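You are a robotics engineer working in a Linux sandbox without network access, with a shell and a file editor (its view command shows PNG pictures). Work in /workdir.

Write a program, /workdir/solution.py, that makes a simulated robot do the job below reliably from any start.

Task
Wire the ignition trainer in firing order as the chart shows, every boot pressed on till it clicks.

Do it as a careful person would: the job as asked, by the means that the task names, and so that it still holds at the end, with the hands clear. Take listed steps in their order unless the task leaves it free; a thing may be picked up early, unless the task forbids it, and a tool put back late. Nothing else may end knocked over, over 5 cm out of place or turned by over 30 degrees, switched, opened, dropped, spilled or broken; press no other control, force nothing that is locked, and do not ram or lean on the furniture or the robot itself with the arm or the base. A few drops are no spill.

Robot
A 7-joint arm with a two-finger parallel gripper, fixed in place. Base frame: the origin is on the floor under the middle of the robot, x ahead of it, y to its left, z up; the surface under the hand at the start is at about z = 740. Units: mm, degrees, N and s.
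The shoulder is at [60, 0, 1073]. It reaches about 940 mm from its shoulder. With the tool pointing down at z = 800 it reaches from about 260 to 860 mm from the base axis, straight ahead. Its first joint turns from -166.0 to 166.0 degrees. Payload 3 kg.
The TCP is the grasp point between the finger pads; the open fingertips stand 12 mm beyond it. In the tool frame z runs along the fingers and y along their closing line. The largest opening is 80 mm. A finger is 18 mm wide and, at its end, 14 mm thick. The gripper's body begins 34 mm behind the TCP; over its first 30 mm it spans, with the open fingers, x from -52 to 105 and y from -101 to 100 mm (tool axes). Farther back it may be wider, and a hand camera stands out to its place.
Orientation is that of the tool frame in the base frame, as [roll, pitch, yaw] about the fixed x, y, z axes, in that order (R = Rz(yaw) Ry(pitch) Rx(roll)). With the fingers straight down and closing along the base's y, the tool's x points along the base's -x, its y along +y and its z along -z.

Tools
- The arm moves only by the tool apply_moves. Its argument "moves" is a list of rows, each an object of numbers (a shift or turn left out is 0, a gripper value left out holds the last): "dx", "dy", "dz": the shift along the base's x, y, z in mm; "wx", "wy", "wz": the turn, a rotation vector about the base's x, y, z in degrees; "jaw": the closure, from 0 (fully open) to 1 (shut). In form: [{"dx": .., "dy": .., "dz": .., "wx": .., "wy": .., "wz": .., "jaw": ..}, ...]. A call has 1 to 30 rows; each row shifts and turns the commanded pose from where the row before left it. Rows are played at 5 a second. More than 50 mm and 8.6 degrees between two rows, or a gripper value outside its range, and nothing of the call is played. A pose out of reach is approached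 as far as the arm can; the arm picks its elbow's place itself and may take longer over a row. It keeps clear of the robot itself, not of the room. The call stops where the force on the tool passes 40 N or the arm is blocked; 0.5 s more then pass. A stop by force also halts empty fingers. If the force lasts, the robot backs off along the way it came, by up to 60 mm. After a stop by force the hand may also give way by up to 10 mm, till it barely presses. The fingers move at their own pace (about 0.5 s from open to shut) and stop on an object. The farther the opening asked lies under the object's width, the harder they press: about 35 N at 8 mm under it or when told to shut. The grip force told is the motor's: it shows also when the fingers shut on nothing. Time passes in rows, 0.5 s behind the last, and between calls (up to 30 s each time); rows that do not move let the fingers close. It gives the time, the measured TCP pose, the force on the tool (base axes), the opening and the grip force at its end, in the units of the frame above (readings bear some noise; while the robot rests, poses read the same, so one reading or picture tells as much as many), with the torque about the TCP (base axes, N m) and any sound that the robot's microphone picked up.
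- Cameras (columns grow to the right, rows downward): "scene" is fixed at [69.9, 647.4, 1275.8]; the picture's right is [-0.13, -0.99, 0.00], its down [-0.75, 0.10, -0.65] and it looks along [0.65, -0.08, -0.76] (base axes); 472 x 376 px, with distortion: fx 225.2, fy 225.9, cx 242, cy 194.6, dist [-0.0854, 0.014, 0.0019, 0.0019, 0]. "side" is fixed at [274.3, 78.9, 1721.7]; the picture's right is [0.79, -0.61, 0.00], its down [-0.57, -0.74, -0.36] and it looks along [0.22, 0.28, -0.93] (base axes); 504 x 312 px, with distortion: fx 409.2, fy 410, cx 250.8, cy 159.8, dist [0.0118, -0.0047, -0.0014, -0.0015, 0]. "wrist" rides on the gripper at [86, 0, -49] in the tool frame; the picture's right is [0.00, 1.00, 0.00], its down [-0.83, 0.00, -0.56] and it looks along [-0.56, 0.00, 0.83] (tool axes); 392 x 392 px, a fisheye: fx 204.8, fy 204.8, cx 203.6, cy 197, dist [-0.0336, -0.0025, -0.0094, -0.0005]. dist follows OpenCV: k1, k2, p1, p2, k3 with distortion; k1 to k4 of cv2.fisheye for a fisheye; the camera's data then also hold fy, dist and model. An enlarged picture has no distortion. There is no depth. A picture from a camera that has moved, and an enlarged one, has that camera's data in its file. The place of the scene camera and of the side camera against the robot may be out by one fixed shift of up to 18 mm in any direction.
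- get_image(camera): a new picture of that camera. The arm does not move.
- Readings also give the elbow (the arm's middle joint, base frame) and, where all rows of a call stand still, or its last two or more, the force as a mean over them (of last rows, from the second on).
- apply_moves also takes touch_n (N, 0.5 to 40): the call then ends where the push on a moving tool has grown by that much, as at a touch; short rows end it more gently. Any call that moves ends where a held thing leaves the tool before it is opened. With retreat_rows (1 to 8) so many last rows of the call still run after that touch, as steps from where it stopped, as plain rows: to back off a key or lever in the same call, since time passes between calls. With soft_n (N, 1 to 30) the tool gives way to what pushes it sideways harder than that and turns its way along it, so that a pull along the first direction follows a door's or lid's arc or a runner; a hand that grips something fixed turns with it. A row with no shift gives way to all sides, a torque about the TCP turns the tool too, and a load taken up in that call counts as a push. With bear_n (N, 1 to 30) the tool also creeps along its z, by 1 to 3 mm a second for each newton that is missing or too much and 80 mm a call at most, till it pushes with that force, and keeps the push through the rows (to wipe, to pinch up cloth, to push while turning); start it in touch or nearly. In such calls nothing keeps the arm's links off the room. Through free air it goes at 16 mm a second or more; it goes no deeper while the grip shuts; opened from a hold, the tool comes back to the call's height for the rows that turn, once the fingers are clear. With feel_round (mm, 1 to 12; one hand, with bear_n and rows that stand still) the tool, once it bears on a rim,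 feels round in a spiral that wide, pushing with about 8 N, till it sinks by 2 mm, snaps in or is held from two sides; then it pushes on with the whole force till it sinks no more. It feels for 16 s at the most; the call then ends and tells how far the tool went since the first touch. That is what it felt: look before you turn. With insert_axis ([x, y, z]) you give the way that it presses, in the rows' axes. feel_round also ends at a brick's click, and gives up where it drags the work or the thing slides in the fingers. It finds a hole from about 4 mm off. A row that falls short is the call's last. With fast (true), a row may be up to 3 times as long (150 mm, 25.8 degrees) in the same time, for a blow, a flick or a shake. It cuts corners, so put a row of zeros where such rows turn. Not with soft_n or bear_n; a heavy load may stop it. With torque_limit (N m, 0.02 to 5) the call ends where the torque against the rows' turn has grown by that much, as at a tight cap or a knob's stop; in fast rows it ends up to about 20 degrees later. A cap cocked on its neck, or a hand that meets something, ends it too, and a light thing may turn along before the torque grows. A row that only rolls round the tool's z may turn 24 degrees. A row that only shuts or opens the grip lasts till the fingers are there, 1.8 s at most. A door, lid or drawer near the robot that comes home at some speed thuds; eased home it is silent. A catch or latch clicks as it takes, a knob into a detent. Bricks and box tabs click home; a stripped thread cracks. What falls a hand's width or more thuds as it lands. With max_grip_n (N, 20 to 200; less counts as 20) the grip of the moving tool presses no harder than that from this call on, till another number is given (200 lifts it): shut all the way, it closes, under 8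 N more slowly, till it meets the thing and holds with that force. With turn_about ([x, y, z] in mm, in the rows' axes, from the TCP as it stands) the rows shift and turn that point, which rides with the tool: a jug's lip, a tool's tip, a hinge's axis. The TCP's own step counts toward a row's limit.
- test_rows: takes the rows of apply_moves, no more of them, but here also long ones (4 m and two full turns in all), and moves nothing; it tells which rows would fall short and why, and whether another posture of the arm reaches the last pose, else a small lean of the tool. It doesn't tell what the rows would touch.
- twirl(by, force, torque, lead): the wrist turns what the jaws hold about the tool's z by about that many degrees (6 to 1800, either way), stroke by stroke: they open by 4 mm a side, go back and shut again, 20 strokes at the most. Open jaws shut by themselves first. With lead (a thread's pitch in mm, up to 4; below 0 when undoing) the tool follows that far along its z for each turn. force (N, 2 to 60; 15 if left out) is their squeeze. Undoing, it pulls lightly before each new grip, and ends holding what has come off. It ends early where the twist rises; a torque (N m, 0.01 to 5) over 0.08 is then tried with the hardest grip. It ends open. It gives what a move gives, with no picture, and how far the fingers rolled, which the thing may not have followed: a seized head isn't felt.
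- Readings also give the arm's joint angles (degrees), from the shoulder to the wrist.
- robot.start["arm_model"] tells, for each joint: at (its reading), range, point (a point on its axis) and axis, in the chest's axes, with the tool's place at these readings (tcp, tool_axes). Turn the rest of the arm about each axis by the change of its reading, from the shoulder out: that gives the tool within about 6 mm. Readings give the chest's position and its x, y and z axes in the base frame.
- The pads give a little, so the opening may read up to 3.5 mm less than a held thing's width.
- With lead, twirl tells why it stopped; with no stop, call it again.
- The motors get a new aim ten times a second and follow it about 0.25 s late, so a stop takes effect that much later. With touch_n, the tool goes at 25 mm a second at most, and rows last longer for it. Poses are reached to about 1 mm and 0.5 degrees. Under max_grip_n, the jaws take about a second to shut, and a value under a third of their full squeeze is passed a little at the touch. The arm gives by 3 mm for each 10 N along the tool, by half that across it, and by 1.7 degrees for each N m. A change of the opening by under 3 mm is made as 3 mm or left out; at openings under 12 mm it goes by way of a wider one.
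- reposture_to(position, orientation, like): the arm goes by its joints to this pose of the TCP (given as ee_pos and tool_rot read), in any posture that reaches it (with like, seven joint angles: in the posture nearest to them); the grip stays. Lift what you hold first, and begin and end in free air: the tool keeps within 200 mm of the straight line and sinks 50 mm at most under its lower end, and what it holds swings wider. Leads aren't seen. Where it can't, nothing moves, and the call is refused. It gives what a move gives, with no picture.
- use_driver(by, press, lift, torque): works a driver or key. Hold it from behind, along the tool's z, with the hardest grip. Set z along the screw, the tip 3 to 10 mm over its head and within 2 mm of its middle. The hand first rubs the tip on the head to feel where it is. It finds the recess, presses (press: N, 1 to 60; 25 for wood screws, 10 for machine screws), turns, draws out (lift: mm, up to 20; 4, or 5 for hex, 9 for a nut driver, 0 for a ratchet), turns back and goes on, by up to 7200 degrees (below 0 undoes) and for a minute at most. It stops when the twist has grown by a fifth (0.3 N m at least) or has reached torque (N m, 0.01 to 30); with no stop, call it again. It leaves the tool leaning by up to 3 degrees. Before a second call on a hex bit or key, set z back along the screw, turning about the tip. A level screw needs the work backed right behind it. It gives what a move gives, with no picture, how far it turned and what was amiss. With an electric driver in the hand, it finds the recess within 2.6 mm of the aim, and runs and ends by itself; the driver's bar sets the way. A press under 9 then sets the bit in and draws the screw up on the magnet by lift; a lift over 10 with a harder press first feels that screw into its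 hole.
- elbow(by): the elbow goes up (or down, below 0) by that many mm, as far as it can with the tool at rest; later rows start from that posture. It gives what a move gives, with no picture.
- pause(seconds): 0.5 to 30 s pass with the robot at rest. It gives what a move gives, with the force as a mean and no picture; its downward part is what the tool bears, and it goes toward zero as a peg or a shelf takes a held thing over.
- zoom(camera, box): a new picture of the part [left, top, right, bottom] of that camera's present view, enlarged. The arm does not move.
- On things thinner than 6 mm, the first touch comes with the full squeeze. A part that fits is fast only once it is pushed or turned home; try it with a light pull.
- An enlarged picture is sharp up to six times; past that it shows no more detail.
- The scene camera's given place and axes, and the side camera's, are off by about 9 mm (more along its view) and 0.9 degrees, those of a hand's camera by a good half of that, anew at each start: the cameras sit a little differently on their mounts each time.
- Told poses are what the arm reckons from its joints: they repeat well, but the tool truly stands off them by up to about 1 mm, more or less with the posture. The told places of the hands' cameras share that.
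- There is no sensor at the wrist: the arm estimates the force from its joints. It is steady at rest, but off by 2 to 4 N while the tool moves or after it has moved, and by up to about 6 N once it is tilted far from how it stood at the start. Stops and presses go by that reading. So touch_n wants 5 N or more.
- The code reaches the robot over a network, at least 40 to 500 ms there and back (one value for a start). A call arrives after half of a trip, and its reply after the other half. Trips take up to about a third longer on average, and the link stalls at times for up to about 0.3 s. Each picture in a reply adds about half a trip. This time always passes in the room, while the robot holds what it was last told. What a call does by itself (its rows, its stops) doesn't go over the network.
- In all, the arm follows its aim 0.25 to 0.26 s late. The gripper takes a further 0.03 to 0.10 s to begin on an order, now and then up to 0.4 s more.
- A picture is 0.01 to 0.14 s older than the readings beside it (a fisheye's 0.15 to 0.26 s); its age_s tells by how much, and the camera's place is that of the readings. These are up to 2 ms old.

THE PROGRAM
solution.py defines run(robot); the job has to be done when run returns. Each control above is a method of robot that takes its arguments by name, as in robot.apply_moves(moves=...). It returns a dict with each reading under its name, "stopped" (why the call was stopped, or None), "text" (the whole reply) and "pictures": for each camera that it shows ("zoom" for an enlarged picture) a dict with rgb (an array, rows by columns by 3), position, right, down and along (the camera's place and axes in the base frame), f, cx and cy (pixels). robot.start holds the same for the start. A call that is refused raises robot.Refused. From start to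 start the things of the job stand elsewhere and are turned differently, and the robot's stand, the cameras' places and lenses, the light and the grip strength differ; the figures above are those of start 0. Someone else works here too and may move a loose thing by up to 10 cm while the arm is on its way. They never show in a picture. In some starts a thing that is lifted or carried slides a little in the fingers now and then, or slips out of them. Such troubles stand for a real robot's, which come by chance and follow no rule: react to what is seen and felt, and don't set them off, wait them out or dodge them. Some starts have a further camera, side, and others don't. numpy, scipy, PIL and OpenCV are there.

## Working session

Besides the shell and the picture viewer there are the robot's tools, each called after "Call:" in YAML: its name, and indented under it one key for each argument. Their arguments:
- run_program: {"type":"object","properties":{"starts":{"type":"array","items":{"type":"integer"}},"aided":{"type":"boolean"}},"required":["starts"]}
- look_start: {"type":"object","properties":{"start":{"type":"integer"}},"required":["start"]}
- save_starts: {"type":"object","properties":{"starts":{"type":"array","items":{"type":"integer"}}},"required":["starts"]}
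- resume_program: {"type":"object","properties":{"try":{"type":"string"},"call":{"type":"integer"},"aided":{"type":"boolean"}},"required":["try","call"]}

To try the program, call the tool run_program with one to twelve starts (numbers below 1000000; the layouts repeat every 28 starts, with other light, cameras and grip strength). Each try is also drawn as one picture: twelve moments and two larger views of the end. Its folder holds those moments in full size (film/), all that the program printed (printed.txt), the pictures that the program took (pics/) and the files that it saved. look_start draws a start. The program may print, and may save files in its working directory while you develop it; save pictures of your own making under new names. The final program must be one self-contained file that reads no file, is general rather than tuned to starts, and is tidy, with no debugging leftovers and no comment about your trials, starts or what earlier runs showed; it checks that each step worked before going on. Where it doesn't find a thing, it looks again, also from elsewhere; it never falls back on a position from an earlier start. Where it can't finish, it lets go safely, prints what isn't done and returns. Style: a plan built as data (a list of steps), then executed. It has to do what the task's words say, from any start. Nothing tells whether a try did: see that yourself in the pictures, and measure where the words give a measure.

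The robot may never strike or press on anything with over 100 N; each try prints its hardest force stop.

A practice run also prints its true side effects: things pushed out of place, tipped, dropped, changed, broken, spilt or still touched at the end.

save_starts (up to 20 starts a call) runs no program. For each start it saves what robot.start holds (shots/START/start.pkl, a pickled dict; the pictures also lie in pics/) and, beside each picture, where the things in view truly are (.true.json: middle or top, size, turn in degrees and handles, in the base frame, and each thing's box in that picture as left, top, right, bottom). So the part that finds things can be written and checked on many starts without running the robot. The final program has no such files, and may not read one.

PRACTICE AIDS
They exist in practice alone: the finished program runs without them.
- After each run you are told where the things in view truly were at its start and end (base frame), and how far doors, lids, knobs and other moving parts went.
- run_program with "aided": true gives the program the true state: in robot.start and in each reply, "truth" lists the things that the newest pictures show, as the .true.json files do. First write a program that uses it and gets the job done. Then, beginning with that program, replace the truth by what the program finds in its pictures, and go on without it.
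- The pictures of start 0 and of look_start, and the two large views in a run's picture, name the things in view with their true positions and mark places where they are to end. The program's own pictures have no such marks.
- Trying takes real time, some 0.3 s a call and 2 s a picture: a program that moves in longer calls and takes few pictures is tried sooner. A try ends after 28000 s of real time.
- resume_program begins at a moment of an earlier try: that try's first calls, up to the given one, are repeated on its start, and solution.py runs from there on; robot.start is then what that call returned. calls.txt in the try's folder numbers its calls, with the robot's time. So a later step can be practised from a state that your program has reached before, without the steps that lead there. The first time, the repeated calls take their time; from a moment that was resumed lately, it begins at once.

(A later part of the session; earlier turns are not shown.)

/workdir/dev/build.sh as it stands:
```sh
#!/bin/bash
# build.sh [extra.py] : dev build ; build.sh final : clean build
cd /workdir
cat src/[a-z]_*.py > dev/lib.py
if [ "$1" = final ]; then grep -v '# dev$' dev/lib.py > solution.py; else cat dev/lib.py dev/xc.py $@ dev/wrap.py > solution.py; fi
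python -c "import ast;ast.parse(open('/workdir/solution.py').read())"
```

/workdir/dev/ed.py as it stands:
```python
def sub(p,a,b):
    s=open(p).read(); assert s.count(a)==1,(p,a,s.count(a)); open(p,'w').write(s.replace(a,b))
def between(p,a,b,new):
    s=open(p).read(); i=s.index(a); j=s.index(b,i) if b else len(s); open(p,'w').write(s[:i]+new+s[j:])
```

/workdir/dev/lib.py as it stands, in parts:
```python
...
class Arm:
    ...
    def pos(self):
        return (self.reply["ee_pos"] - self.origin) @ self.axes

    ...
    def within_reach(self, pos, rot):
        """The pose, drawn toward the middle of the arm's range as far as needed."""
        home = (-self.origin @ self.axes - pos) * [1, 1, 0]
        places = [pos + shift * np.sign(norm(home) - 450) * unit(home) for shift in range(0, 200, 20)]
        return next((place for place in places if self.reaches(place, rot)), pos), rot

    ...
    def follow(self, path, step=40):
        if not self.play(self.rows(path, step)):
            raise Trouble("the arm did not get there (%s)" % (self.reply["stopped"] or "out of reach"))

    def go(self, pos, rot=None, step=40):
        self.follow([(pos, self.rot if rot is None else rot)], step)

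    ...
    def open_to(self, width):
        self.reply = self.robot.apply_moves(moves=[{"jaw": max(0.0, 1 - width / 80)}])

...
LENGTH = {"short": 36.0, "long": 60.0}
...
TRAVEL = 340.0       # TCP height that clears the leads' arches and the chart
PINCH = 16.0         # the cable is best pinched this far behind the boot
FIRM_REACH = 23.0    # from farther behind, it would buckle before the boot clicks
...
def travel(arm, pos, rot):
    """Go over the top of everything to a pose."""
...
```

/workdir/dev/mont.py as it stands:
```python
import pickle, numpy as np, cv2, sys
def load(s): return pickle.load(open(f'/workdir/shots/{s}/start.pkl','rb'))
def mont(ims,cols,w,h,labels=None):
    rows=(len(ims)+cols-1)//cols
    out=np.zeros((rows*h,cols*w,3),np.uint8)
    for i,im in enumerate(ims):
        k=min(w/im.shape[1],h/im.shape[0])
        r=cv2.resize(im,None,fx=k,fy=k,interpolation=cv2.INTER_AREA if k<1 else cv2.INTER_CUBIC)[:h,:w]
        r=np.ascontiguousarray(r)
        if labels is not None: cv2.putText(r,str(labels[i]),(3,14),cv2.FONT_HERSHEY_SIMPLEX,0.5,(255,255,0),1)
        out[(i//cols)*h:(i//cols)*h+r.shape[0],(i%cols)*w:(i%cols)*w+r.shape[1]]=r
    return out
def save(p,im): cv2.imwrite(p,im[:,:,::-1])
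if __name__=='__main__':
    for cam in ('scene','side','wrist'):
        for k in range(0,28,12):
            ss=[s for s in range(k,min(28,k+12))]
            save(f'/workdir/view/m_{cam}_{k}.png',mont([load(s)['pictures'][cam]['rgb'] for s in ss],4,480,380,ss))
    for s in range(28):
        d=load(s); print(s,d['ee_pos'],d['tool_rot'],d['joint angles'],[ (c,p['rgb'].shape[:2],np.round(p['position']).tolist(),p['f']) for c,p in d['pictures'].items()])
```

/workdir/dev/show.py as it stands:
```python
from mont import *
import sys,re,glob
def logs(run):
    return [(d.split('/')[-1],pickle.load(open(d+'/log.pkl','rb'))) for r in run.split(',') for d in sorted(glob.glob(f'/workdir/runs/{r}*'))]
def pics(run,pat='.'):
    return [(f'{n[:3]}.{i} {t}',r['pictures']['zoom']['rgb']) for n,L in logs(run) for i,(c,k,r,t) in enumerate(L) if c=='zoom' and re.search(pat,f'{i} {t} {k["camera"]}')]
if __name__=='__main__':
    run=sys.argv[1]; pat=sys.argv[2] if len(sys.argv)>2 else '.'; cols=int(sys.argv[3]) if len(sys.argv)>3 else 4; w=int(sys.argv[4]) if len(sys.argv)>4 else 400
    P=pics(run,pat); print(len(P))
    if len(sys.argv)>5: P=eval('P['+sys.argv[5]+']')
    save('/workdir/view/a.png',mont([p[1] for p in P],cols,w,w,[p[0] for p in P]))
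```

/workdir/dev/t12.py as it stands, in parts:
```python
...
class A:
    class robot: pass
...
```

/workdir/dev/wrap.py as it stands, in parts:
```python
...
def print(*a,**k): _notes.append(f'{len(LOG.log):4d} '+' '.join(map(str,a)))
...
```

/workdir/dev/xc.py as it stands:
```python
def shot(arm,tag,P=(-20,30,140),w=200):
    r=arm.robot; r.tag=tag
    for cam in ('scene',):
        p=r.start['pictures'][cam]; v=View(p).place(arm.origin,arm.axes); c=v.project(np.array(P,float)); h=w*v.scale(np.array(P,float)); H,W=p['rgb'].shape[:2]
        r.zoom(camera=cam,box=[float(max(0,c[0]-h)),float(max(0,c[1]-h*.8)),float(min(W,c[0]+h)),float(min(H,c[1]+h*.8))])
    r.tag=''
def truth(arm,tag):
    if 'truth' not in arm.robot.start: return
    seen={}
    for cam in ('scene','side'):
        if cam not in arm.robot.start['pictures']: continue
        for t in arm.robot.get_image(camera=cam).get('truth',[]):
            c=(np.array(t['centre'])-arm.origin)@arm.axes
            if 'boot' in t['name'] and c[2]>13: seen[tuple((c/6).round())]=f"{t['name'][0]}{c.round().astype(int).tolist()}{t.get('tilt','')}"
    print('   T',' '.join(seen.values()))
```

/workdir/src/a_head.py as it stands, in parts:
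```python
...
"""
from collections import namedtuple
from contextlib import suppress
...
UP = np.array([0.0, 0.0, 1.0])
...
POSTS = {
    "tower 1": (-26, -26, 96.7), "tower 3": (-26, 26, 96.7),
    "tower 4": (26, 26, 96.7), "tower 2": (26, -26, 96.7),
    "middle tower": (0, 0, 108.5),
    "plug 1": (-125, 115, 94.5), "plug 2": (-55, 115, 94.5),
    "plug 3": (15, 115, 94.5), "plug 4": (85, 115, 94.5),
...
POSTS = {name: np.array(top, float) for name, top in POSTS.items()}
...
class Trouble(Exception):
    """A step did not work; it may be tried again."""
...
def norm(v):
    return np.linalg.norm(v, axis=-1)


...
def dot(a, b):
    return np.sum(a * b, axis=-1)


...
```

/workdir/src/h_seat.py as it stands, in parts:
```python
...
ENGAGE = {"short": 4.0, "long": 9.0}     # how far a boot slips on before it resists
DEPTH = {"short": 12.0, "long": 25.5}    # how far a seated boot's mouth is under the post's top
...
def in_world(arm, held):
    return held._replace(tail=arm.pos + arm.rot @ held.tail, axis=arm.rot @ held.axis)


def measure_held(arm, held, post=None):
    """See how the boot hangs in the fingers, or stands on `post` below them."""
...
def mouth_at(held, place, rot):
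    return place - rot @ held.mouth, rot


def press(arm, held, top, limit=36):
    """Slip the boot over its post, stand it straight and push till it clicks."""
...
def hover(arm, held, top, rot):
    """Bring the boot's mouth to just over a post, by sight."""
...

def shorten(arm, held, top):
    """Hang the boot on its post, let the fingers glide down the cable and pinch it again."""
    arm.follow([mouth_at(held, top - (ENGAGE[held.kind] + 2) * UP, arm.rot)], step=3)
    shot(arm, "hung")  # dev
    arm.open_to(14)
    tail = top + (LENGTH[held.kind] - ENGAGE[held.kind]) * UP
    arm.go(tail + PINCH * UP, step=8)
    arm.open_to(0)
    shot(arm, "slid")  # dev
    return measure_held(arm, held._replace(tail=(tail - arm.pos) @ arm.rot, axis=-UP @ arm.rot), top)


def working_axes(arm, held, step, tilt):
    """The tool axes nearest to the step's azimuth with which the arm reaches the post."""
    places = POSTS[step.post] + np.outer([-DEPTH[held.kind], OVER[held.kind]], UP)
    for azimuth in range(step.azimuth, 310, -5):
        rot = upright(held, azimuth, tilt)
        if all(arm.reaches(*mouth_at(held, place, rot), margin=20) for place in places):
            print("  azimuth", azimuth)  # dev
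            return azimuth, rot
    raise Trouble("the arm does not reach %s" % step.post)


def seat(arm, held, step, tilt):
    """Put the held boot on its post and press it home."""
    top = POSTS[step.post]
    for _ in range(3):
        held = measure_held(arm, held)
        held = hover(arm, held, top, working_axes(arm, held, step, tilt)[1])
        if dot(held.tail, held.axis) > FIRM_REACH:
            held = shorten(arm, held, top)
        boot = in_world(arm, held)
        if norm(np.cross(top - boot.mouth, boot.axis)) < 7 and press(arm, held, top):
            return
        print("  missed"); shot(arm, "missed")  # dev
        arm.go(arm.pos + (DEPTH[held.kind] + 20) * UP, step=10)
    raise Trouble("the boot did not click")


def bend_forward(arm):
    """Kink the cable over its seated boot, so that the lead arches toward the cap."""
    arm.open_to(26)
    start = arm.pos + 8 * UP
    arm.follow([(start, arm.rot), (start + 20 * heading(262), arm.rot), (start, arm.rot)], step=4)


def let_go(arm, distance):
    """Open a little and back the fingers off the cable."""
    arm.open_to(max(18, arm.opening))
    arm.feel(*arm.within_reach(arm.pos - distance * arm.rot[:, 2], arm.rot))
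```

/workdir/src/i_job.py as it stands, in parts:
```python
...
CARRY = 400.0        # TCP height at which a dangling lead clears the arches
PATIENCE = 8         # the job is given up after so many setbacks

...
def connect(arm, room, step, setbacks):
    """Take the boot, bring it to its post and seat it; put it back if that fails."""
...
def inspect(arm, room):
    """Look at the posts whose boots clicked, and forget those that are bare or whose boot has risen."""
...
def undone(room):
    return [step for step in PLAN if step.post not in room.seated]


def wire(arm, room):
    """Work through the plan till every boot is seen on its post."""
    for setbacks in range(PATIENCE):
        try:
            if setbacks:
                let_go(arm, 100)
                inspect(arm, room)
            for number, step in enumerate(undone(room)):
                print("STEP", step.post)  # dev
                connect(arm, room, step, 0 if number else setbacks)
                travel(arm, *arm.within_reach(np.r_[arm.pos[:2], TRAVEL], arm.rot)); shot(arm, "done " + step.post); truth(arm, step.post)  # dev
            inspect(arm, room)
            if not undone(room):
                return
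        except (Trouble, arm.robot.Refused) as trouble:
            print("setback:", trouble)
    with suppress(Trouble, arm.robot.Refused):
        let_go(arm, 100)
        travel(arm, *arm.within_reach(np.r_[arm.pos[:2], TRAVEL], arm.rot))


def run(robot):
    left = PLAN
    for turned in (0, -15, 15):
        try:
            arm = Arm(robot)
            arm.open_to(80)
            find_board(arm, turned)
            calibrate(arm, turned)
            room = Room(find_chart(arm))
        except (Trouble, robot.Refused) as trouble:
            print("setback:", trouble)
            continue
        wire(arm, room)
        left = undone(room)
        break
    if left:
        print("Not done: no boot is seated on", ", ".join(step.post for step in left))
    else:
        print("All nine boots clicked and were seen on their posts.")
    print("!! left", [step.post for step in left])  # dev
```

View /workdir/view/a.png

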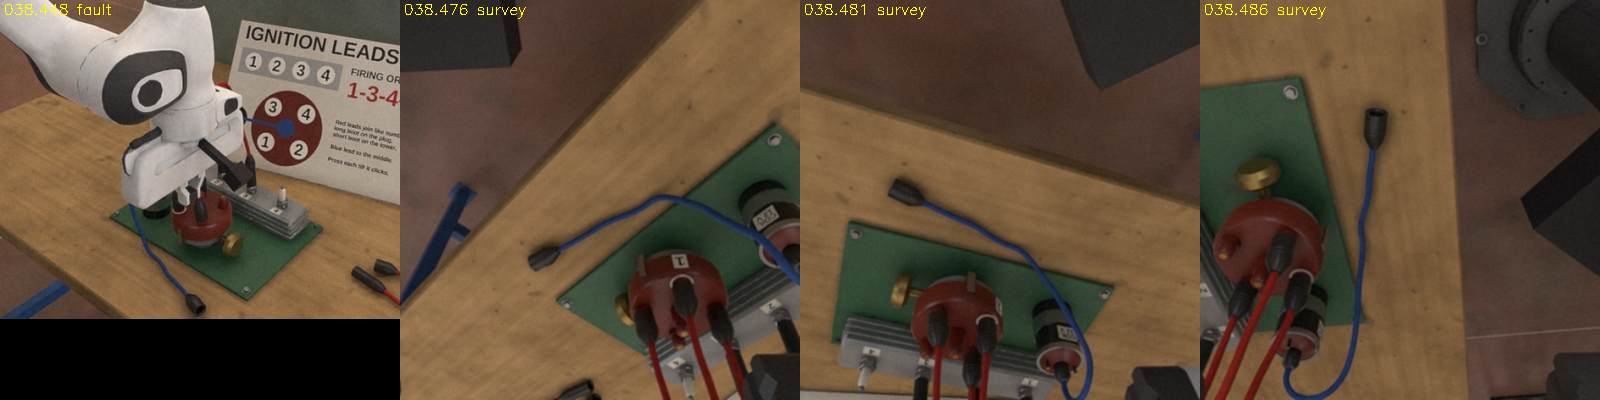

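```bash
cd /workdir; cat dev/ed.py; PYTHONPATH=dev:$PYTHONPATH python - <<'E'
from ed import *
p='src/h_seat.py'
between(p,'def shorten(','def working_axes(','''def standing(arm, held, top, depth):
    """The held boot as it would stand on its post, with its mouth `depth` under the top."""
    tail = top + (LENGTH[held.kind] - depth) * UP
    return held._replace(tail=(tail - arm.pos) @ arm.rot, axis=-UP @ arm.rot)


def on_post(arm, held, top):
    boot = in_world(arm, held)
    return norm(np.cross(top - boot.mouth, boot.axis)) < 7


def shorten(arm, held, top, depth):
    """With the boot hung on its post, let the fingers glide down the cable and pinch it again."""
    shot(arm, "hung")  # dev
    arm.open_to(14)
    arm.go(top + (LENGTH[held.kind] - depth + PINCH) * UP, step=8)
    arm.open_to(0)
    shot(arm, "slid")  # dev
    return measure_held(arm, standing(arm, held, top, depth), top)


''')
between(p,'def seat(','def bend_forward(','''def seat(arm, held, step, tilt):
    """Put the held boot on its post and press it home."""
    top, engage, depth = POSTS[step.post], ENGAGE[held.kind], DEPTH[held.kind]
    for _ in range(3):
        held = measure_held(arm, held)
        held = hover(arm, held, top, working_axes(arm, held, step, tilt)[1])
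        if dot(held.tail, held.axis) > FIRM_REACH:
            arm.follow([mouth_at(held, top - (engage + 2) * UP, arm.rot)], step=3)
            held = shorten(arm, held, top, engage)
        if on_post(arm, held, top) and press(arm, held, top):
            return
        print("  missed"); shot(arm, "missed")  # dev
        # The cable may have buckled over a boot that is nearly home.
        with suppress(Trouble):
            held = measure_held(arm, standing(arm, held, top, depth - 3), top)
            if on_post(arm, held, top):
                held = shorten(arm, held, top, depth - 3)
                if on_post(arm, held, top) and press(arm, held, top):
                    return
        arm.go(arm.pos + (depth + 20) * UP, step=10)
    raise Trouble("the boot did not click")


''')
p='src/i_job.py'
sub(p,'PATIENCE = 8         # the job is given up after so many setbacks','PATIENCE = 6         # the job is given up when one step has been tried so often')
between(p,'def wire(','def run(','''def wire(arm, room):
    """Work through the plan till every boot is seen on its post."""
    tries = Counter()
    for _ in range(3 * PATIENCE):
        try:
            if tries:
                let_go(arm, 100)
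                inspect(arm, room)
            for step in undone(room):
                print("STEP", step.post)  # dev
                tries[step] += 1
                connect(arm, room, step, tries[step] - 1)
                travel(arm, *arm.within_reach(np.r_[arm.pos[:2], TRAVEL], arm.rot)); shot(arm, "done " + step.post); truth(arm, step.post)  # dev
            inspect(arm, room)
        except (Trouble, arm.robot.Refused) as trouble:
            print("setback:", trouble)
            if max(tries.values()) < PATIENCE:
                continue
        if not undone(room) or max(tries.values()) >= PATIENCE:
            break
    with suppress(Trouble, arm.robot.Refused):
        let_go(arm, 100)
        travel(arm, *arm.within_reach(np.r_[arm.pos[:2], TRAVEL], arm.rot))


''')
sub('src/a_head.py','from collections import namedtuple','from collections import Counter, namedtuple')
E
sed -n '/^def wire/,/^def run/p' src/i_job.py; grep -h 'arch \[' runs/03[67]*/notes.txt | awk '{print}' | sed 's/.*\] \([0-9]*\) .*/\1/' | sort -n | awk '{a[NR]=$1} END{print NR, a[1],a[2],a[3],a[int(NR*.1)],a[int(NR/2)],a[int(NR*.9)],a[NR-1],a[NR]}'
```

```text
def sub(p,a,b):
    s=open(p).read(); assert s.count(a)==1,(p,a,s.count(a)); open(p,'w').write(s.replace(a,b))
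def between(p,a,b,new):
    s=open(p).read(); i=s.index(a); j=s.index(b,i) if b else len(s); open(p,'w').write(s[:i]+new+s[j:])
def wire(arm, room):
    """Work through the plan till every boot is seen on its post."""
    tries = Counter()
    for _ in range(3 * PATIENCE):
        try:
            if tries:
                let_go(arm, 100)
                inspect(arm, room)
            for step in undone(room):
                print("STEP", step.post)  # dev
                tries[step] += 1
                connect(arm, room, step, tries[step] - 1)
                travel(arm, *arm.within_reach(np.r_[arm.pos[:2], TRAVEL], arm.rot)); shot(arm, "done " + step.post); truth(arm, step.post)  # dev
            inspect(arm, room)
        except (Trouble, arm.robot.Refused) as trouble:
            print("setback:", trouble)
            if max(tries.values()) < PATIENCE:
                continue
        if not undone(room) or max(tries.values()) >= PATIENCE:
            break
    with suppress(Trouble, arm.robot.Refused):
        let_go(arm, 100)
        travel(arm, *arm.within_reach(np.r_[arm.pos[:2], TRAVEL], arm.rot))


def run(robot):
87 280 281 286 295 306 318 320 320
```

```bash
cd /workdir; PYTHONPATH=dev:$PYTHONPATH python - <<'E'
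from ed import *
p='src/i_job.py'
sub(p,'''            inspect(arm, room)
        except (Trouble, arm.robot.Refused) as trouble:
            print("setback:", trouble)
            if max(tries.values()) < PATIENCE:
                continue
        if not undone(room) or max(tries.values()) >= PATIENCE:
            break
''','''            inspect(arm, room)
            if not undone(room):
                return
        except (Trouble, arm.robot.Refused) as trouble:
            print("setback:", trouble)
        if any(tries[step] >= PATIENCE for step in undone(room)):
            break
''')
E
dev/build.sh
```

```text
(no output)
```

Call:
run_program:
  starts: [61,1004,2022,3456,7777,12345,54321,100003,250019,500032,777777,999998]

```text
start 61: the program ran to its end; ended at 879 s after 534 calls; force stops 0; side effects: none; picture: runs/039_start61/film.png
truly, at the start (base frame, mm): plug lead middle [-19.0, 612.0, 745.0]; long boot middle [56.0, 522.0, 749.0], turned 63.0 degrees; short boot middle [90.0, 599.0, 751.0], turned -154.0 degrees; plug lead middle [479.0, 107.0, 745.0]; long boot middle [388.0, 180.0, 749.0], turned -173.0 degrees; short boot middle [464.0, 215.0, 751.0], turned 37.0 degrees; plug lead middle [184.0, 770.0, 745.0]; long boot middle [169.0, 653.0, 749.0], turned 16.0 degrees; short boot middle [249.0, 682.0, 751.0], turned 159.0 degrees; plug lead middle [608.0, 226.0, 745.0]; long boot middle [515.0, 297.0, 749.0], turned -171.0 degrees; short boot middle [590.0, 334.0, 751.0], turned 39.0 degrees; coil lead middle [167.0, 422.0, 805.0]; short boot middle [236.0, 307.0, 751.0], turned 41.0 degrees
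truly, at the end (base frame, mm): plug lead middle [270.0, 481.0, 941.0]; long boot middle [280.0, 570.0, 839.0], turned 162.0 degrees; short boot middle [251.0, 402.0, 842.0], turned 169.0 degrees; plug lead middle [372.0, 412.0, 945.0]; long boot middle [429.0, 422.0, 839.0], turned -167.0 degrees; short boot middle [326.0, 401.0, 843.0], turned 122.0 degrees; plug lead middle [297.0, 443.0, 941.0]; long boot middle [330.0, 520.0, 839.0], turned 164.0 degrees; short boot middle [288.0, 365.0, 843.0], turned 167.0 degrees; plug lead middle [325.0, 461.0, 946.0]; long boot middle [379.0, 473.0, 841.0], turned -168.0 degrees; short boot middle [289.0, 439.0, 844.0], turned 135.0 degrees; coil lead middle [228.0, 416.0, 922.0]; short boot middle [289.0, 402.0, 854.0], turned 161.0 degrees; chart middle [575.0, 616.0, 873.0], turned -29.0 degrees
cpu ; 35 ; last ; [' 468 STEP tower 4'] ;  535 !! left []

start 1004: the program ran to its end; ended at 843 s after 524 calls; force stops 0; side effects: none; picture: runs/039_start1004/film.png
truly, at the start (base frame, mm): plug lead middle [119.0, 523.0, 745.0]; long boot middle [216.0, 457.0, 749.0], turned 79.0 degrees; short boot middle [227.0, 541.0, 751.0], turned -138.0 degrees; plug lead middle [665.0, 119.0, 745.0]; long boot middle [569.0, 186.0, 749.0], turned -169.0 degrees; short boot middle [643.0, 226.0, 751.0], turned 41.0 degrees; plug lead middle [331.0, 722.0, 745.0]; long boot middle [315.0, 606.0, 749.0], turned 15.0 degrees; short boot middle [395.0, 633.0, 751.0], turned 158.0 degrees; plug lead middle [816.0, 285.0, 745.0]; long boot middle [707.0, 328.0, 749.0], turned -155.0 degrees; short boot middle [770.0, 384.0, 751.0], turned 54.0 degrees; coil lead middle [342.0, 387.0, 805.0]; short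 boot middle [407.0, 268.0, 751.0], turned 40.0 degrees
truly, at the end (base frame, mm): plug lead middle [440.0, 449.0, 941.0]; long boot middle [457.0, 534.0, 839.0], turned 163.0 degrees; short boot middle [428.0, 367.0, 842.0], turned 169.0 degrees; plug lead middle [547.0, 376.0, 944.0]; long boot middle [605.0, 387.0, 839.0], turned -170.0 degrees; short boot middle [503.0, 366.0, 842.0], turned 122.0 degrees; plug lead middle [474.0, 406.0, 941.0]; long boot middle [507.0, 485.0, 839.0], turned 157.0 degrees; short boot middle [465.0, 330.0, 843.0], turned 166.0 degrees; plug lead middle [503.0, 421.0, 945.0]; long boot middle [556.0, 437.0, 840.0], turned -172.0 degrees; short boot middle [465.0, 403.0, 842.0], turned 135.0 degrees; coil lead middle [406.0, 382.0, 923.0]; short boot middle [466.0, 366.0, 854.0], turned 161.0 degrees; chart middle [766.0, 586.0, 873.0], turned -49.0 degrees
cpu ; 32 ; last ; [' 460 STEP tower 4'] ;  525 !! left []

start 2022: the program ran to its end; ended at 766 s after 523 calls; force stops 0; side effects: none; picture: runs/039_start2022/film.png
truly, at the start (base frame, mm): plug lead middle [87.0, 633.0, 745.0]; long boot middle [156.0, 538.0, 749.0], turned 60.0 degrees; short boot middle [194.0, 613.0, 751.0], turned -157.0 degrees; plug lead middle [578.0, 125.0, 745.0]; long boot middle [463.0, 105.0, 749.0], turned -124.0 degrees; short boot middle [487.0, 186.0, 751.0], turned 86.0 degrees; plug lead middle [221.0, 692.0, 745.0]; long boot middle [260.0, 582.0, 749.0], turned 43.0 degrees; short boot middle [318.0, 643.0, 751.0], turned -174.0 degrees; plug lead middle [706.0, 224.0, 745.0]; long boot middle [635.0, 317.0, 749.0], turned 173.0 degrees; short boot middle [718.0, 332.0, 751.0], turned 23.0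 degrees; coil lead middle [283.0, 378.0, 803.0]; short boot middle [362.0, 258.0, 751.0], turned 48.0 degrees
truly, at the end (base frame, mm): plug lead middle [374.0, 441.0, 941.0]; long boot middle [386.0, 534.0, 839.0], turned 168.0 degrees; short boot middle [358.0, 367.0, 843.0], turned 171.0 degrees; plug lead middle [449.0, 405.0, 938.0]; long boot middle [485.0, 437.0, 839.0], turned -167.0 degrees; short boot middle [395.0, 403.0, 842.0], turned 138.0 degrees; plug lead middle [398.0, 418.0, 938.0]; long boot middle [436.0, 485.0, 839.0], turned 163.0 degrees; short boot middle [394.0, 330.0, 843.0], turned 173.0 degrees; plug lead middle [475.0, 378.0, 945.0]; long boot middle [534.0, 387.0, 841.0], turned -166.0 degrees; short boot middle [432.0, 366.0, 842.0], turned 112.0 degrees; coil lead middle [328.0, 378.0, 916.0]; short boot middle [395.0, 366.0, 855.0], turned 159.0 degrees; chart middle [597.0, 658.0, 873.0], turned -36.0 degrees
cpu ; 31 ; last ; [' 456 STEP tower 4'] ;  524 !! left []

start 3456: the program ran to its end; ended at 764 s after 519 calls; force stops 0; side effects: none; picture: runs/039_start3456/film.png
truly, at the start (base frame, mm): plug lead middle [222.0, 525.0, 745.0]; long boot middle [268.0, 417.0, 749.0], turned 47.0 degrees; short boot middle [322.0, 482.0, 751.0], turned -170.0 degrees; plug lead middle [670.0, -23.0, 745.0]; long boot middle [610.0, 77.0, 749.0], turned 167.0 degrees; short boot middle [694.0, 83.0, 751.0], turned 17.0 degrees; plug lead middle [394.0, 654.0, 745.0]; long boot middle [443.0, 547.0, 749.0], turned 48.0 degrees; short boot middle [496.0, 613.0, 751.0], turned -169.0 degrees; plug lead middle [841.0, 186.0, 745.0]; long boot middle [725.0, 201.0, 749.0], turned -141.0 degrees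; short boot middle [772.0, 271.0, 751.0], turned 68.0 degrees; coil lead middle [405.0, 318.0, 805.0]; short boot middle [458.0, 194.0, 751.0], turned 38.0 degrees
truly, at the end (base frame, mm): plug lead middle [516.0, 374.0, 942.0]; long boot middle [528.0, 463.0, 839.0], turned 164.0 degrees; short boot middle [499.0, 296.0, 843.0], turned 170.0 degrees; plug lead middle [617.0, 307.0, 946.0]; long boot middle [676.0, 316.0, 841.0], turned 168.0 degrees; short boot middle [573.0, 295.0, 844.0], turned 117.0 degrees; plug lead middle [544.0, 337.0, 942.0]; long boot middle [577.0, 414.0, 839.0], turned 157.0 degrees; short boot middle [535.0, 260.0, 844.0], turned 172.0 degrees; plug lead middle [574.0, 349.0, 945.0]; long boot middle [626.0, 366.0, 841.0], turned -146.0 degrees; short boot middle [537.0, 332.0, 843.0], turned 145.0 degrees; coil lead middle [474.0, 308.0, 921.0]; short boot middle [536.0, 296.0, 855.0], turned 156.0 degrees; chart middle [844.0, 496.0, 873.0], turned -62.0 degrees
cpu ; 35 ; last ; [' 457 STEP tower 4'] ;  520 !! left []

start 7777: the program ran to its end; ended at 796 s after 523 calls; force stops 0; side effects: none; picture: runs/039_start7777/film.png
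truly, at the start (base frame, mm): plug lead middle [269.0, 417.0, 745.0]; long boot middle [352.0, 334.0, 749.0], turned 68.0 degrees; short boot middle [378.0, 414.0, 751.0], turned -149.0 degrees; plug lead middle [824.0, 86.0, 745.0]; long boot middle [708.0, 71.0, 749.0], turned 81.0 degrees; short boot middle [735.0, 151.0, 751.0], turned 89.0 degrees; plug lead middle [455.0, 636.0, 745.0]; long boot middle [465.0, 519.0, 749.0], turned 29.0 degrees; short boot middle [537.0, 563.0, 751.0], turned 172.0 degrees; plug lead middle [879.0, 78.0, 747.0]; long boot middle [829.0, 179.0, 750.0], turned -157.0 degrees; short boot middle [891.0, 183.0, 751.0], turned -165.0 degrees; coil lead middle [455.0, 260.0, 802.0]; short boot middle [520.0, 127.0, 751.0], turned 48.0 degrees
truly, at the end (base frame, mm): plug lead middle [577.0, 304.0, 941.0]; long boot middle [613.0, 379.0, 839.0], turned 164.0 degrees; short boot middle [570.0, 225.0, 843.0], turned 170.0 degrees; plug lead middle [609.0, 319.0, 945.0]; long boot middle [661.0, 331.0, 839.0], turned 168.0 degrees; short boot middle [572.0, 297.0, 842.0], turned 136.0 degrees; plug lead middle [552.0, 339.0, 942.0]; long boot middle [563.0, 428.0, 839.0], turned 164.0 degrees; short boot middle [534.0, 261.0, 844.0], turned 176.0 degrees; plug lead middle [656.0, 270.0, 945.0]; long boot middle [712.0, 280.0, 839.0], turned 150.0 degrees; short boot middle [609.0, 260.0, 843.0], turned 111.0 degrees; coil lead middle [506.0, 269.0, 912.0]; short boot middle [571.0, 261.0, 854.0], turned 153.0 degrees; chart middle [757.0, 596.0, 873.0], turned -50.0 degrees
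cpu ; 37 ; last ; [' 461 STEP tower 4'] ;  524 !! left []

start 12345: the program ran to its end; ended at 722 s after 471 calls; force stops 2, the hardest at 54 N; side effects: none; picture: runs/039_start12345/film.png
truly, at the start (base frame, mm): plug lead middle [164.0, 555.0, 745.0]; long boot middle [231.0, 459.0, 749.0], turned 59.0 degrees; short boot middle [271.0, 534.0, 751.0], turned -158.0 degrees; plug lead middle [680.0, 72.0, 745.0]; long boot middle [596.0, 153.0, 749.0], turned -178.0 degrees; short boot middle [675.0, 181.0, 751.0], turned 32.0 degrees; plug lead middle [255.0, 693.0, 745.0]; long boot middle [315.0, 593.0, 749.0], turned 54.0 degrees; short boot middle [360.0, 664.0, 751.0], turned -163.0 degrees; plug lead middle [791.0, 241.0, 745.0]; long boot middle [679.0, 275.0, 749.0], turned -151.0 degrees; short boot middle [738.0, 336.0, 751.0], turned 59.0 degrees; coil lead middle [324.0, 390.0, 805.0]; short boot middle [368.0, 268.0, 751.0], turned 43.0 degrees
truly, at the end (base frame, mm): plug lead middle [446.0, 432.0, 940.0]; long boot middle [457.0, 534.0, 840.0], turned 158.0 degrees; short boot middle [428.0, 366.0, 845.0], turned 169.0 degrees; plug lead middle [680.0, 72.0, 745.0]; long boot middle [596.0, 153.0, 749.0], turned -178.0 degrees; short boot middle [675.0, 181.0, 751.0], turned 32.0 degrees; plug lead middle [477.0, 441.0, 933.0]; long boot middle [506.0, 485.0, 840.0], turned 137.0 degrees; short boot middle [485.0, 471.0, 836.0], turned 151.0 degrees; plug lead middle [791.0, 241.0, 745.0]; long boot middle [679.0, 275.0, 749.0], turned -151.0 degrees; short boot middle [738.0, 336.0, 751.0], turned 59.0 degrees; coil lead middle [324.0, 390.0, 805.0]; short boot middle [368.0, 268.0, 751.0], turned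 43.0 degrees; chart middle [665.0, 630.0, 873.0], turned -44.0 degrees
cpu ; 37 ; last ; [' 453 STEP tower 2'] ;  179 setback: the cable slipped out ;  280 setback: the arm did not get there (stopped in row 5: t ;  327 setback: the arm did not get there (stopped in row 5: t ;  363 setback: the lead could not be followed to its free end ;  398 setback: the lead could not be followed to its free end ;  434 setback: the lead could not be followed to its free end ;  469 setback: the lead could not be followed to its free end ;  472 !! left ['tower 2', 'plug 3', 'tower 3', 'middle tower', 'plug 4', 'tower 4']

start 54321: the program ran to its end; ended at 901 s after 518 calls; force stops 0; side effects: none; picture: runs/039_start54321/film.png
truly, at the start (base frame, mm): plug lead middle [115.0, 606.0, 745.0]; long boot middle [182.0, 510.0, 749.0], turned 59.0 degrees; short boot middle [222.0, 584.0, 751.0], turned -158.0 degrees; plug lead middle [584.0, 140.0, 745.0]; long boot middle [467.0, 150.0, 749.0], turned -139.0 degrees; short boot middle [511.0, 222.0, 751.0], turned 71.0 degrees; plug lead middle [273.0, 752.0, 745.0]; long boot middle [313.0, 642.0, 749.0], turned 43.0 degrees; short boot middle [371.0, 703.0, 751.0], turned -174.0 degrees; plug lead middle [738.0, 235.0, 745.0]; long boot middle [625.0, 265.0, 749.0], turned -149.0 degrees; short boot middle [681.0, 328.0, 751.0], turned 61.0 degrees; coil lead middle [284.0, 365.0, 802.0]; short boot middle [351.0, 228.0, 751.0], turned 43.0 degrees
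truly, at the end (base frame, mm): plug lead middle [375.0, 443.0, 941.0]; long boot middle [386.0, 534.0, 839.0], turned 174.0 degrees; short boot middle [357.0, 366.0, 842.0], turned 176.0 degrees; plug lead middle [478.0, 378.0, 946.0]; long boot middle [535.0, 387.0, 839.0], turned -168.0 degrees; short boot middle [432.0, 366.0, 844.0], turned 120.0 degrees; plug lead middle [400.0, 407.0, 941.0]; long boot middle [436.0, 485.0, 840.0], turned 177.0 degrees; short boot middle [394.0, 330.0, 843.0], turned 172.0 degrees; plug lead middle [433.0, 421.0, 945.0]; long boot middle [485.0, 437.0, 839.0], turned -170.0 degrees; short boot middle [395.0, 403.0, 842.0], turned 138.0 degrees; coil lead middle [331.0, 375.0, 915.0]; short boot middle [394.0, 366.0, 855.0], turned 156.0 degrees; chart middle [649.0, 609.0, 873.0], turned -32.0 degrees
cpu ; 34 ; last ; [' 453 STEP tower 4'] ;  519 !! left []

start 100003: the program ran to its end; ended at 770 s after 518 calls; force stops 0; side effects: none; picture: runs/039_start100003/film.png
truly, at the start (base frame, mm): plug lead middle [172.0, 421.0, 745.0]; long boot middle [259.0, 342.0, 749.0], turned 71.0 degrees; short boot middle [281.0, 423.0, 751.0], turned -146.0 degrees; plug lead middle [751.0, 38.0, 745.0]; long boot middle [634.0, 27.0, 749.0], turned -129.0 degrees; short boot middle [665.0, 106.0, 751.0], turned 81.0 degrees; plug lead middle [318.0, 610.0, 745.0]; long boot middle [385.0, 514.0, 749.0], turned 58.0 degrees; short boot middle [425.0, 588.0, 751.0], turned -159.0 degrees; plug lead middle [850.0, 101.0, 745.0]; long boot middle [745.0, 151.0, 749.0], turned -160.0 degrees; short boot middle [812.0, 203.0, 751.0], turned 50.0 degrees; coil lead middle [383.0, 265.0, 803.0];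 short boot middle [446.0, 133.0, 751.0], turned 42.0 degrees
truly, at the end (base frame, mm): plug lead middle [478.0, 334.0, 941.0]; long boot middle [492.0, 428.0, 839.0], turned 163.0 degrees; short boot middle [463.0, 261.0, 843.0], turned 176.0 degrees; plug lead middle [583.0, 271.0, 945.0]; long boot middle [640.0, 281.0, 839.0], turned -177.0 degrees; short boot middle [538.0, 260.0, 844.0], turned 120.0 degrees; plug lead middle [503.0, 310.0, 938.0]; long boot middle [542.0, 379.0, 839.0], turned 159.0 degrees; short boot middle [500.0, 224.0, 843.0], turned 165.0 degrees; plug lead middle [540.0, 314.0, 947.0]; long boot middle [591.0, 331.0, 841.0], turned 177.0 degrees; short boot middle [501.0, 297.0, 844.0], turned 140.0 degrees; coil lead middle [434.0, 271.0, 914.0]; short boot middle [501.0, 261.0, 855.0], turned 154.0 degrees; chart middle [765.0, 498.0, 873.0], turned -43.0 degrees
cpu ; 31 ; last ; [' 454 STEP tower 4'] ;  519 !! left []

start 250019: the program ran to its end; ended at 875 s after 541 calls; force stops 0; side effects: none; picture: runs/039_start250019/film.png
truly, at the start (base frame, mm): plug lead middle [156.0, 590.0, 748.0]; long boot middle [141.0, 475.0, 749.0], turned -167.0 degrees; short boot middle [220.0, 502.0, 751.0], turned 33.0 degrees; plug lead middle [505.0, 0.0, 745.0]; long boot middle [451.0, 104.0, 749.0], turned 153.0 degrees; short boot middle [536.0, 105.0, 751.0], turned 13.0 degrees; plug lead middle [226.0, 651.0, 747.0]; long boot middle [306.0, 569.0, 751.0], turned 45.0 degrees; short boot middle [332.0, 634.0, 751.0], turned 62.0 degrees; plug lead middle [748.0, 147.0, 745.0]; long boot middle [636.0, 181.0, 749.0], turned -151.0 degrees; short boot middle [694.0, 242.0, 751.0], turned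 59.0 degrees; coil lead middle [293.0, 297.0, 802.0]; short boot middle [376.0, 172.0, 751.0], turned 50.0 degrees
truly, at the end (base frame, mm): plug lead middle [375.0, 375.0, 942.0]; long boot middle [386.0, 464.0, 840.0], turned 160.0 degrees; short boot middle [357.0, 296.0, 843.0], turned 168.0 degrees; plug lead middle [478.0, 304.0, 945.0]; long boot middle [534.0, 316.0, 839.0], turned -170.0 degrees; short boot middle [432.0, 295.0, 844.0], turned 123.0 degrees; plug lead middle [403.0, 340.0, 942.0]; long boot middle [436.0, 415.0, 840.0], turned 172.0 degrees; short boot middle [394.0, 259.0, 843.0], turned 168.0 degrees; plug lead middle [452.0, 337.0, 938.0]; long boot middle [485.0, 366.0, 839.0], turned -169.0 degrees; short boot middle [396.0, 332.0, 844.0], turned 136.0 degrees; coil lead middle [329.0, 303.0, 911.0]; short boot middle [395.0, 295.0, 854.0], turned 156.0 degrees; chart middle [679.0, 479.0, 873.0], turned -36.0 degrees
cpu ; 35 ; last ; [' 476 STEP tower 4'] ;  346   missed ;  542 !! left []

start 500032: the program ran to its end; ended at 808 s after 525 calls; force stops 0; side effects: none; picture: runs/039_start500032/film.png
truly, at the start (base frame, mm): plug lead middle [171.0, 512.0, 745.0]; long boot middle [222.0, 407.0, 749.0], turned 50.0 degrees; short boot middle [273.0, 474.0, 751.0], turned -167.0 degrees; plug lead middle [697.0, -27.0, 745.0]; long boot middle [582.0, -4.0, 749.0], turned -145.0 degrees; short boot middle [634.0, 63.0, 751.0], turned 64.0 degrees; plug lead middle [371.0, 622.0, 745.0]; long boot middle [401.0, 509.0, 749.0], turned 39.0 degrees; short boot middle [464.0, 566.0, 751.0], turned -178.0 degrees; plug lead middle [840.0, 97.0, 745.0]; long boot middle [723.0, 95.0, 749.0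], turned -133.0 degrees; short boot middle [760.0, 171.0, 751.0], turned 77.0 degrees; coil lead middle [341.0, 229.0, 803.0]; short boot middle [401.0, 99.0, 751.0], turned 50.0 degrees
truly, at the end (base frame, mm): plug lead middle [445.0, 303.0, 942.0]; long boot middle [457.0, 393.0, 840.0], turned 171.0 degrees; short boot middle [428.0, 225.0, 842.0], turned 175.0 degrees; plug lead middle [502.0, 283.0, 945.0]; long boot middle [555.0, 296.0, 839.0], turned -167.0 degrees; short boot middle [465.0, 262.0, 844.0], turned 133.0 degrees; plug lead middle [474.0, 266.0, 941.0]; long boot middle [506.0, 344.0, 839.0], turned 157.0 degrees; short boot middle [464.0, 189.0, 844.0], turned 162.0 degrees; plug lead middle [545.0, 238.0, 944.0]; long boot middle [605.0, 246.0, 839.0], turned -167.0 degrees; short boot middle [502.0, 225.0, 842.0], turned 119.0 degrees; coil lead middle [401.0, 231.0, 912.0]; short boot middle [465.0, 225.0, 855.0], turned 149.0 degrees; chart middle [739.0, 467.0, 873.0], turned -45.0 degrees
cpu ; 35 ; last ; [' 461 STEP tower 4'] ;  526 !! left []

start 777777: the program ran to its end; ended at 839 s after 543 calls; force stops 0; side effects: none; picture: runs/039_start777777/film.png
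truly, at the start (base frame, mm): plug lead middle [269.0, 417.0, 745.0]; long boot middle [352.0, 334.0, 749.0], turned 68.0 degrees; short boot middle [378.0, 414.0, 751.0], turned -149.0 degrees; plug lead middle [824.0, 86.0, 745.0]; long boot middle [708.0, 71.0, 749.0], turned 81.0 degrees; short boot middle [735.0, 151.0, 751.0], turned 89.0 degrees; plug lead middle [455.0, 636.0, 745.0]; long boot middle [465.0, 519.0, 749.0], turned 29.0 degrees; short boot middle [537.0, 563.0, 751.0], turned 172.0 degrees; plug lead middle [879.0, 78.0, 747.0]; long boot middle [829.0, 179.0, 750.0], turned -157.0 degrees; short boot middle [891.0, 183.0, 751.0], turned -165.0 degrees; coil lead middle [455.0, 260.0, 802.0]; short boot middle [520.0, 127.0, 751.0], turned 48.0 degrees
truly, at the end (base frame, mm): plug lead middle [580.0, 300.0, 941.0]; long boot middle [613.0, 379.0, 839.0], turned 150.0 degrees; short boot middle [571.0, 224.0, 843.0], turned 166.0 degrees; plug lead middle [612.0, 314.0, 945.0]; long boot middle [662.0, 331.0, 839.0], turned -153.0 degrees; short boot middle [572.0, 297.0, 843.0], turned 143.0 degrees; plug lead middle [554.0, 337.0, 942.0]; long boot middle [563.0, 428.0, 839.0], turned 165.0 degrees; short boot middle [535.0, 261.0, 844.0], turned 171.0 degrees; plug lead middle [657.0, 269.0, 945.0]; long boot middle [712.0, 280.0, 839.0], turned 151.0 degrees; short boot middle [609.0, 260.0, 843.0], turned 111.0 degrees; coil lead middle [507.0, 267.0, 911.0]; short boot middle [572.0, 260.0, 854.0], turned 151.0 degrees; chart middle [757.0, 596.0, 873.0], turned -50.0 degrees
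cpu ; 36 ; last ; [' 479 STEP tower 4'] ;  300 setback: the arm did not get there (out of reach) ;  544 !! left []

start 999998: the program ran to its end; ended at 793 s after 517 calls; force stops 0; side effects: none; picture: runs/039_start999998/film.png
truly, at the start (base frame, mm): plug lead middle [87.0, 633.0, 745.0]; long boot middle [156.0, 538.0, 749.0], turned 60.0 degrees; short boot middle [194.0, 614.0, 751.0], turned -157.0 degrees; plug lead middle [578.0, 126.0, 745.0]; long boot middle [463.0, 105.0, 749.0], turned -124.0 degrees; short boot middle [487.0, 186.0, 751.0], turned 86.0 degrees; plug lead middle [220.0, 692.0, 745.0]; long boot middle [260.0, 582.0, 749.0], turned 43.0 degrees; short boot middle [318.0, 643.0, 751.0], turned -174.0 degrees; plug lead middle [705.0, 224.0, 745.0]; long boot middle [635.0, 318.0, 749.0], turned 173.0 degrees; short boot middle [718.0, 333.0, 751.0], turned 23.0 degrees; coil lead middle [283.0, 378.0, 803.0]; short boot middle [362.0, 258.0, 751.0], turned 48.0 degrees
truly, at the end (base frame, mm): plug lead middle [383.0, 438.0, 941.0]; long boot middle [387.0, 534.0, 840.0], turned 163.0 degrees; short boot middle [359.0, 367.0, 843.0], turned 173.0 degrees; plug lead middle [449.0, 404.0, 937.0]; long boot middle [485.0, 437.0, 840.0], turned -179.0 degrees; short boot middle [395.0, 403.0, 842.0], turned 139.0 degrees; plug lead middle [400.0, 420.0, 938.0]; long boot middle [436.0, 486.0, 839.0], turned 179.0 degrees; short boot middle [394.0, 331.0, 844.0], turned 162.0 degrees; plug lead middle [477.0, 376.0, 945.0]; long boot middle [535.0, 387.0, 839.0], turned -170.0 degrees; short boot middle [431.0, 366.0, 843.0], turned 116.0 degrees; coil lead middle [329.0, 378.0, 917.0]; short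 boot middle [395.0, 366.0, 854.0], turned 159.0 degrees; chart middle [597.0, 659.0, 873.0], turned -36.0 degrees
cpu ; 30 ; last ; [' 452 STEP tower 4'] ;  518 !! left []
```

```bash
cd /workdir; sed -n '/STEP plug 2/,/ 398 setback/p' runs/039_start12345/notes.txt | grep -v -E 'reposture|inspect' | cut -c1-170; python dev/show.py 039_start12345 '^(1[5-9][0-9]|2[0-9][0-9]|3[0-4][0-9]) (held|missed|trouble|pinched|hung|slid|done|pressed)' 6 270
```

```text
 136 STEP plug 2
 149   seen short [-284.  136.    9.] [ 1.    0.05 -0.02] 0.67
 149   seen long [-266.   53.    7.] [1.   0.07 0.04] 0.65
 149   seen long [-139.   86.   32.] [-0.71  0.19 -0.68] 0.39
 149   showing 0.73
 149   cable [[-297.0, 50.0, 5.0], [-313.0, 49.0, 2.0], [-329.0, 47.0, 1.0], [-345.0, 46.0, 1.0], [-360.0, 41.0, 3.0]]
 149   grasp [-375.   36.   16.] side [0. 0. 1.] y [ 0.33 -0.95  0.  ] 80.0 45 24 (11, 96, 31, 9, 31) 91
 154   close [-267.2   51.6    8.8] [0.99 0.13 0.  ] [0.27, 0.61]
 156   pinched 5.6 [ 0.2 -0.4 -0.2] [ 0.2  0.4 -0. ]
 157   azimuth 395
 165   held [48.  -8.6 65.3] [ 0.81 -0.05  0.59] 0.62 [-63.4 123.5 248. ] 14
 165   azimuth 385
 168   held [52.4 -7.7 58.9] [ 0.83 -0.02  0.55] 0.66 [-43.5 116.8 112.2] 10
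 171   held [51.2 -9.  60.9] [ 0.84 -0.04  0.54] 0.62 [-57.4 115.4 103.2] 11
 178 trouble: the cable slipped out
 179 setback: the cable slipped out
 200 STEP plug 2
 214   seen long [-49. 105. 109.] [-0.18  0.27 -0.95] 0.67
 214   seen long [72. 80. 42.] [ 1.   -0.04  0.03] 0.41
 214   seen long [-7. 79. 49.] [-1.    0.   -0.05] 0.41
 214   showing 0.77
 214   cable [[-44.0, 97.0, 137.0], [-40.0, 91.0, 151.0], [-35.0, 84.0, 165.0], [-30.0, 75.0, 177.0], [-27.0, 63.0, 188.0]]
 214   grasp [-40.  91. 152.] side [-0.52  0.7   0.49] y [0.84 0.51 0.18] 16.0 45 29 (26, 17, 8, 2, 224) 18
 219   close [-52.8 108.8 112.4] [-0.13  0.22 -0.97] [0.42, 0.58]
 221   pinched 6.0 [-1.1  1.5 -0.2] [-0.9  1.8  0.6]
 222   azimuth 395
 230   held [11.1  0.7 10.5] [ 0.73 -0.02  0.69] 0.64 [-53.3 116.6 244.5] 13
 230   azimuth 395
 233   held [12.3  0.8  9.1] [ 0.7  -0.03  0.71] 0.64 [-55.6 115.4 114.6] 15
 236   held [12.   1.   9.4] [ 0.71 -0.02  0.71] 0.65 [-54.8 114.7 104.1] 15
 238     10.8 [ 2.6 -4.  -0.7] 5.9 
 239     13.0 [ 2.8 -3.3  2.1] 5.9 
 240     14.7 [ 2.2 -2.8  5.2] 5.9 
 241     17.8 [ 1.7 -3.1  5.8] 5.9 
 242     18.6 [ 1.1 -3.2  9.7] 5.9 
 243     19.5 [ 1.2 -3.5 14. ] 5.9 
 244     20.6 [ 1.1 -3.4 17.9] 5.9 
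 245     24.2 [ 2.  -3.1 17.3] 5.9 snap
 253 STEP tower 2
 269   arch [-52.  47.  59.] 274 0.9 off 5.0 0.7
 269   grasp [-44.  16. 141.] side [0.98 0.19 0.01] y [ 0.17 -0.91 -0.39] 88.0 45 24 (9, 3, -1, -11, 136) 114
 274   pinched 5.9 [-0.6  0.3  0. ] [ 2.3 -2.  -1.1]
 275   azimuth 385
 277 trouble: the arm did not get there (stopped in row 5: the force on the tool passed its limit at 54 N (the readings are from after the stop); the commanded pose is no
 280 setback: the arm did not get there (stopped in row 5: the force on the tool passed its limit at 54 N (the readings are from after the stop); the commanded pose is no
 300 STEP tower 2
 316   arch [-51.  50.  65.] 275 0.92 off 3.0 0.64
 316   grasp [-43.  20. 130.] side [0.98 0.18 0.03] y [ 0.18 -0.98 -0.02] 72.0 45 34 (7, 2, 2, -4, 132) 113
 321   pinched 6.0 [-1.1  0.7  0. ] [ 2.2 -1.6 -1.1]
 322   azimuth 385
 324 trouble: the arm did not get there (stopped in row 5: the force on the tool passed its limit at 47 N (the readings are from after the stop); the commanded pose is no
 327 setback: the arm did not get there (stopped in row 5: the force on the tool passed its limit at 47 N (the readings are from after the stop); the commanded pose is no
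 347 STEP tower 2
 363   arch [-29. -27. 115.] 281 0.91 off 8.0 0.76
 363 setback: the lead could not be followed to its free end
 382 STEP tower 2
 398   arch [-90.  -6. 102.] 276 0.85 off 24.0 0.48
 398 setback: the lead could not be followed to its free end
17
```

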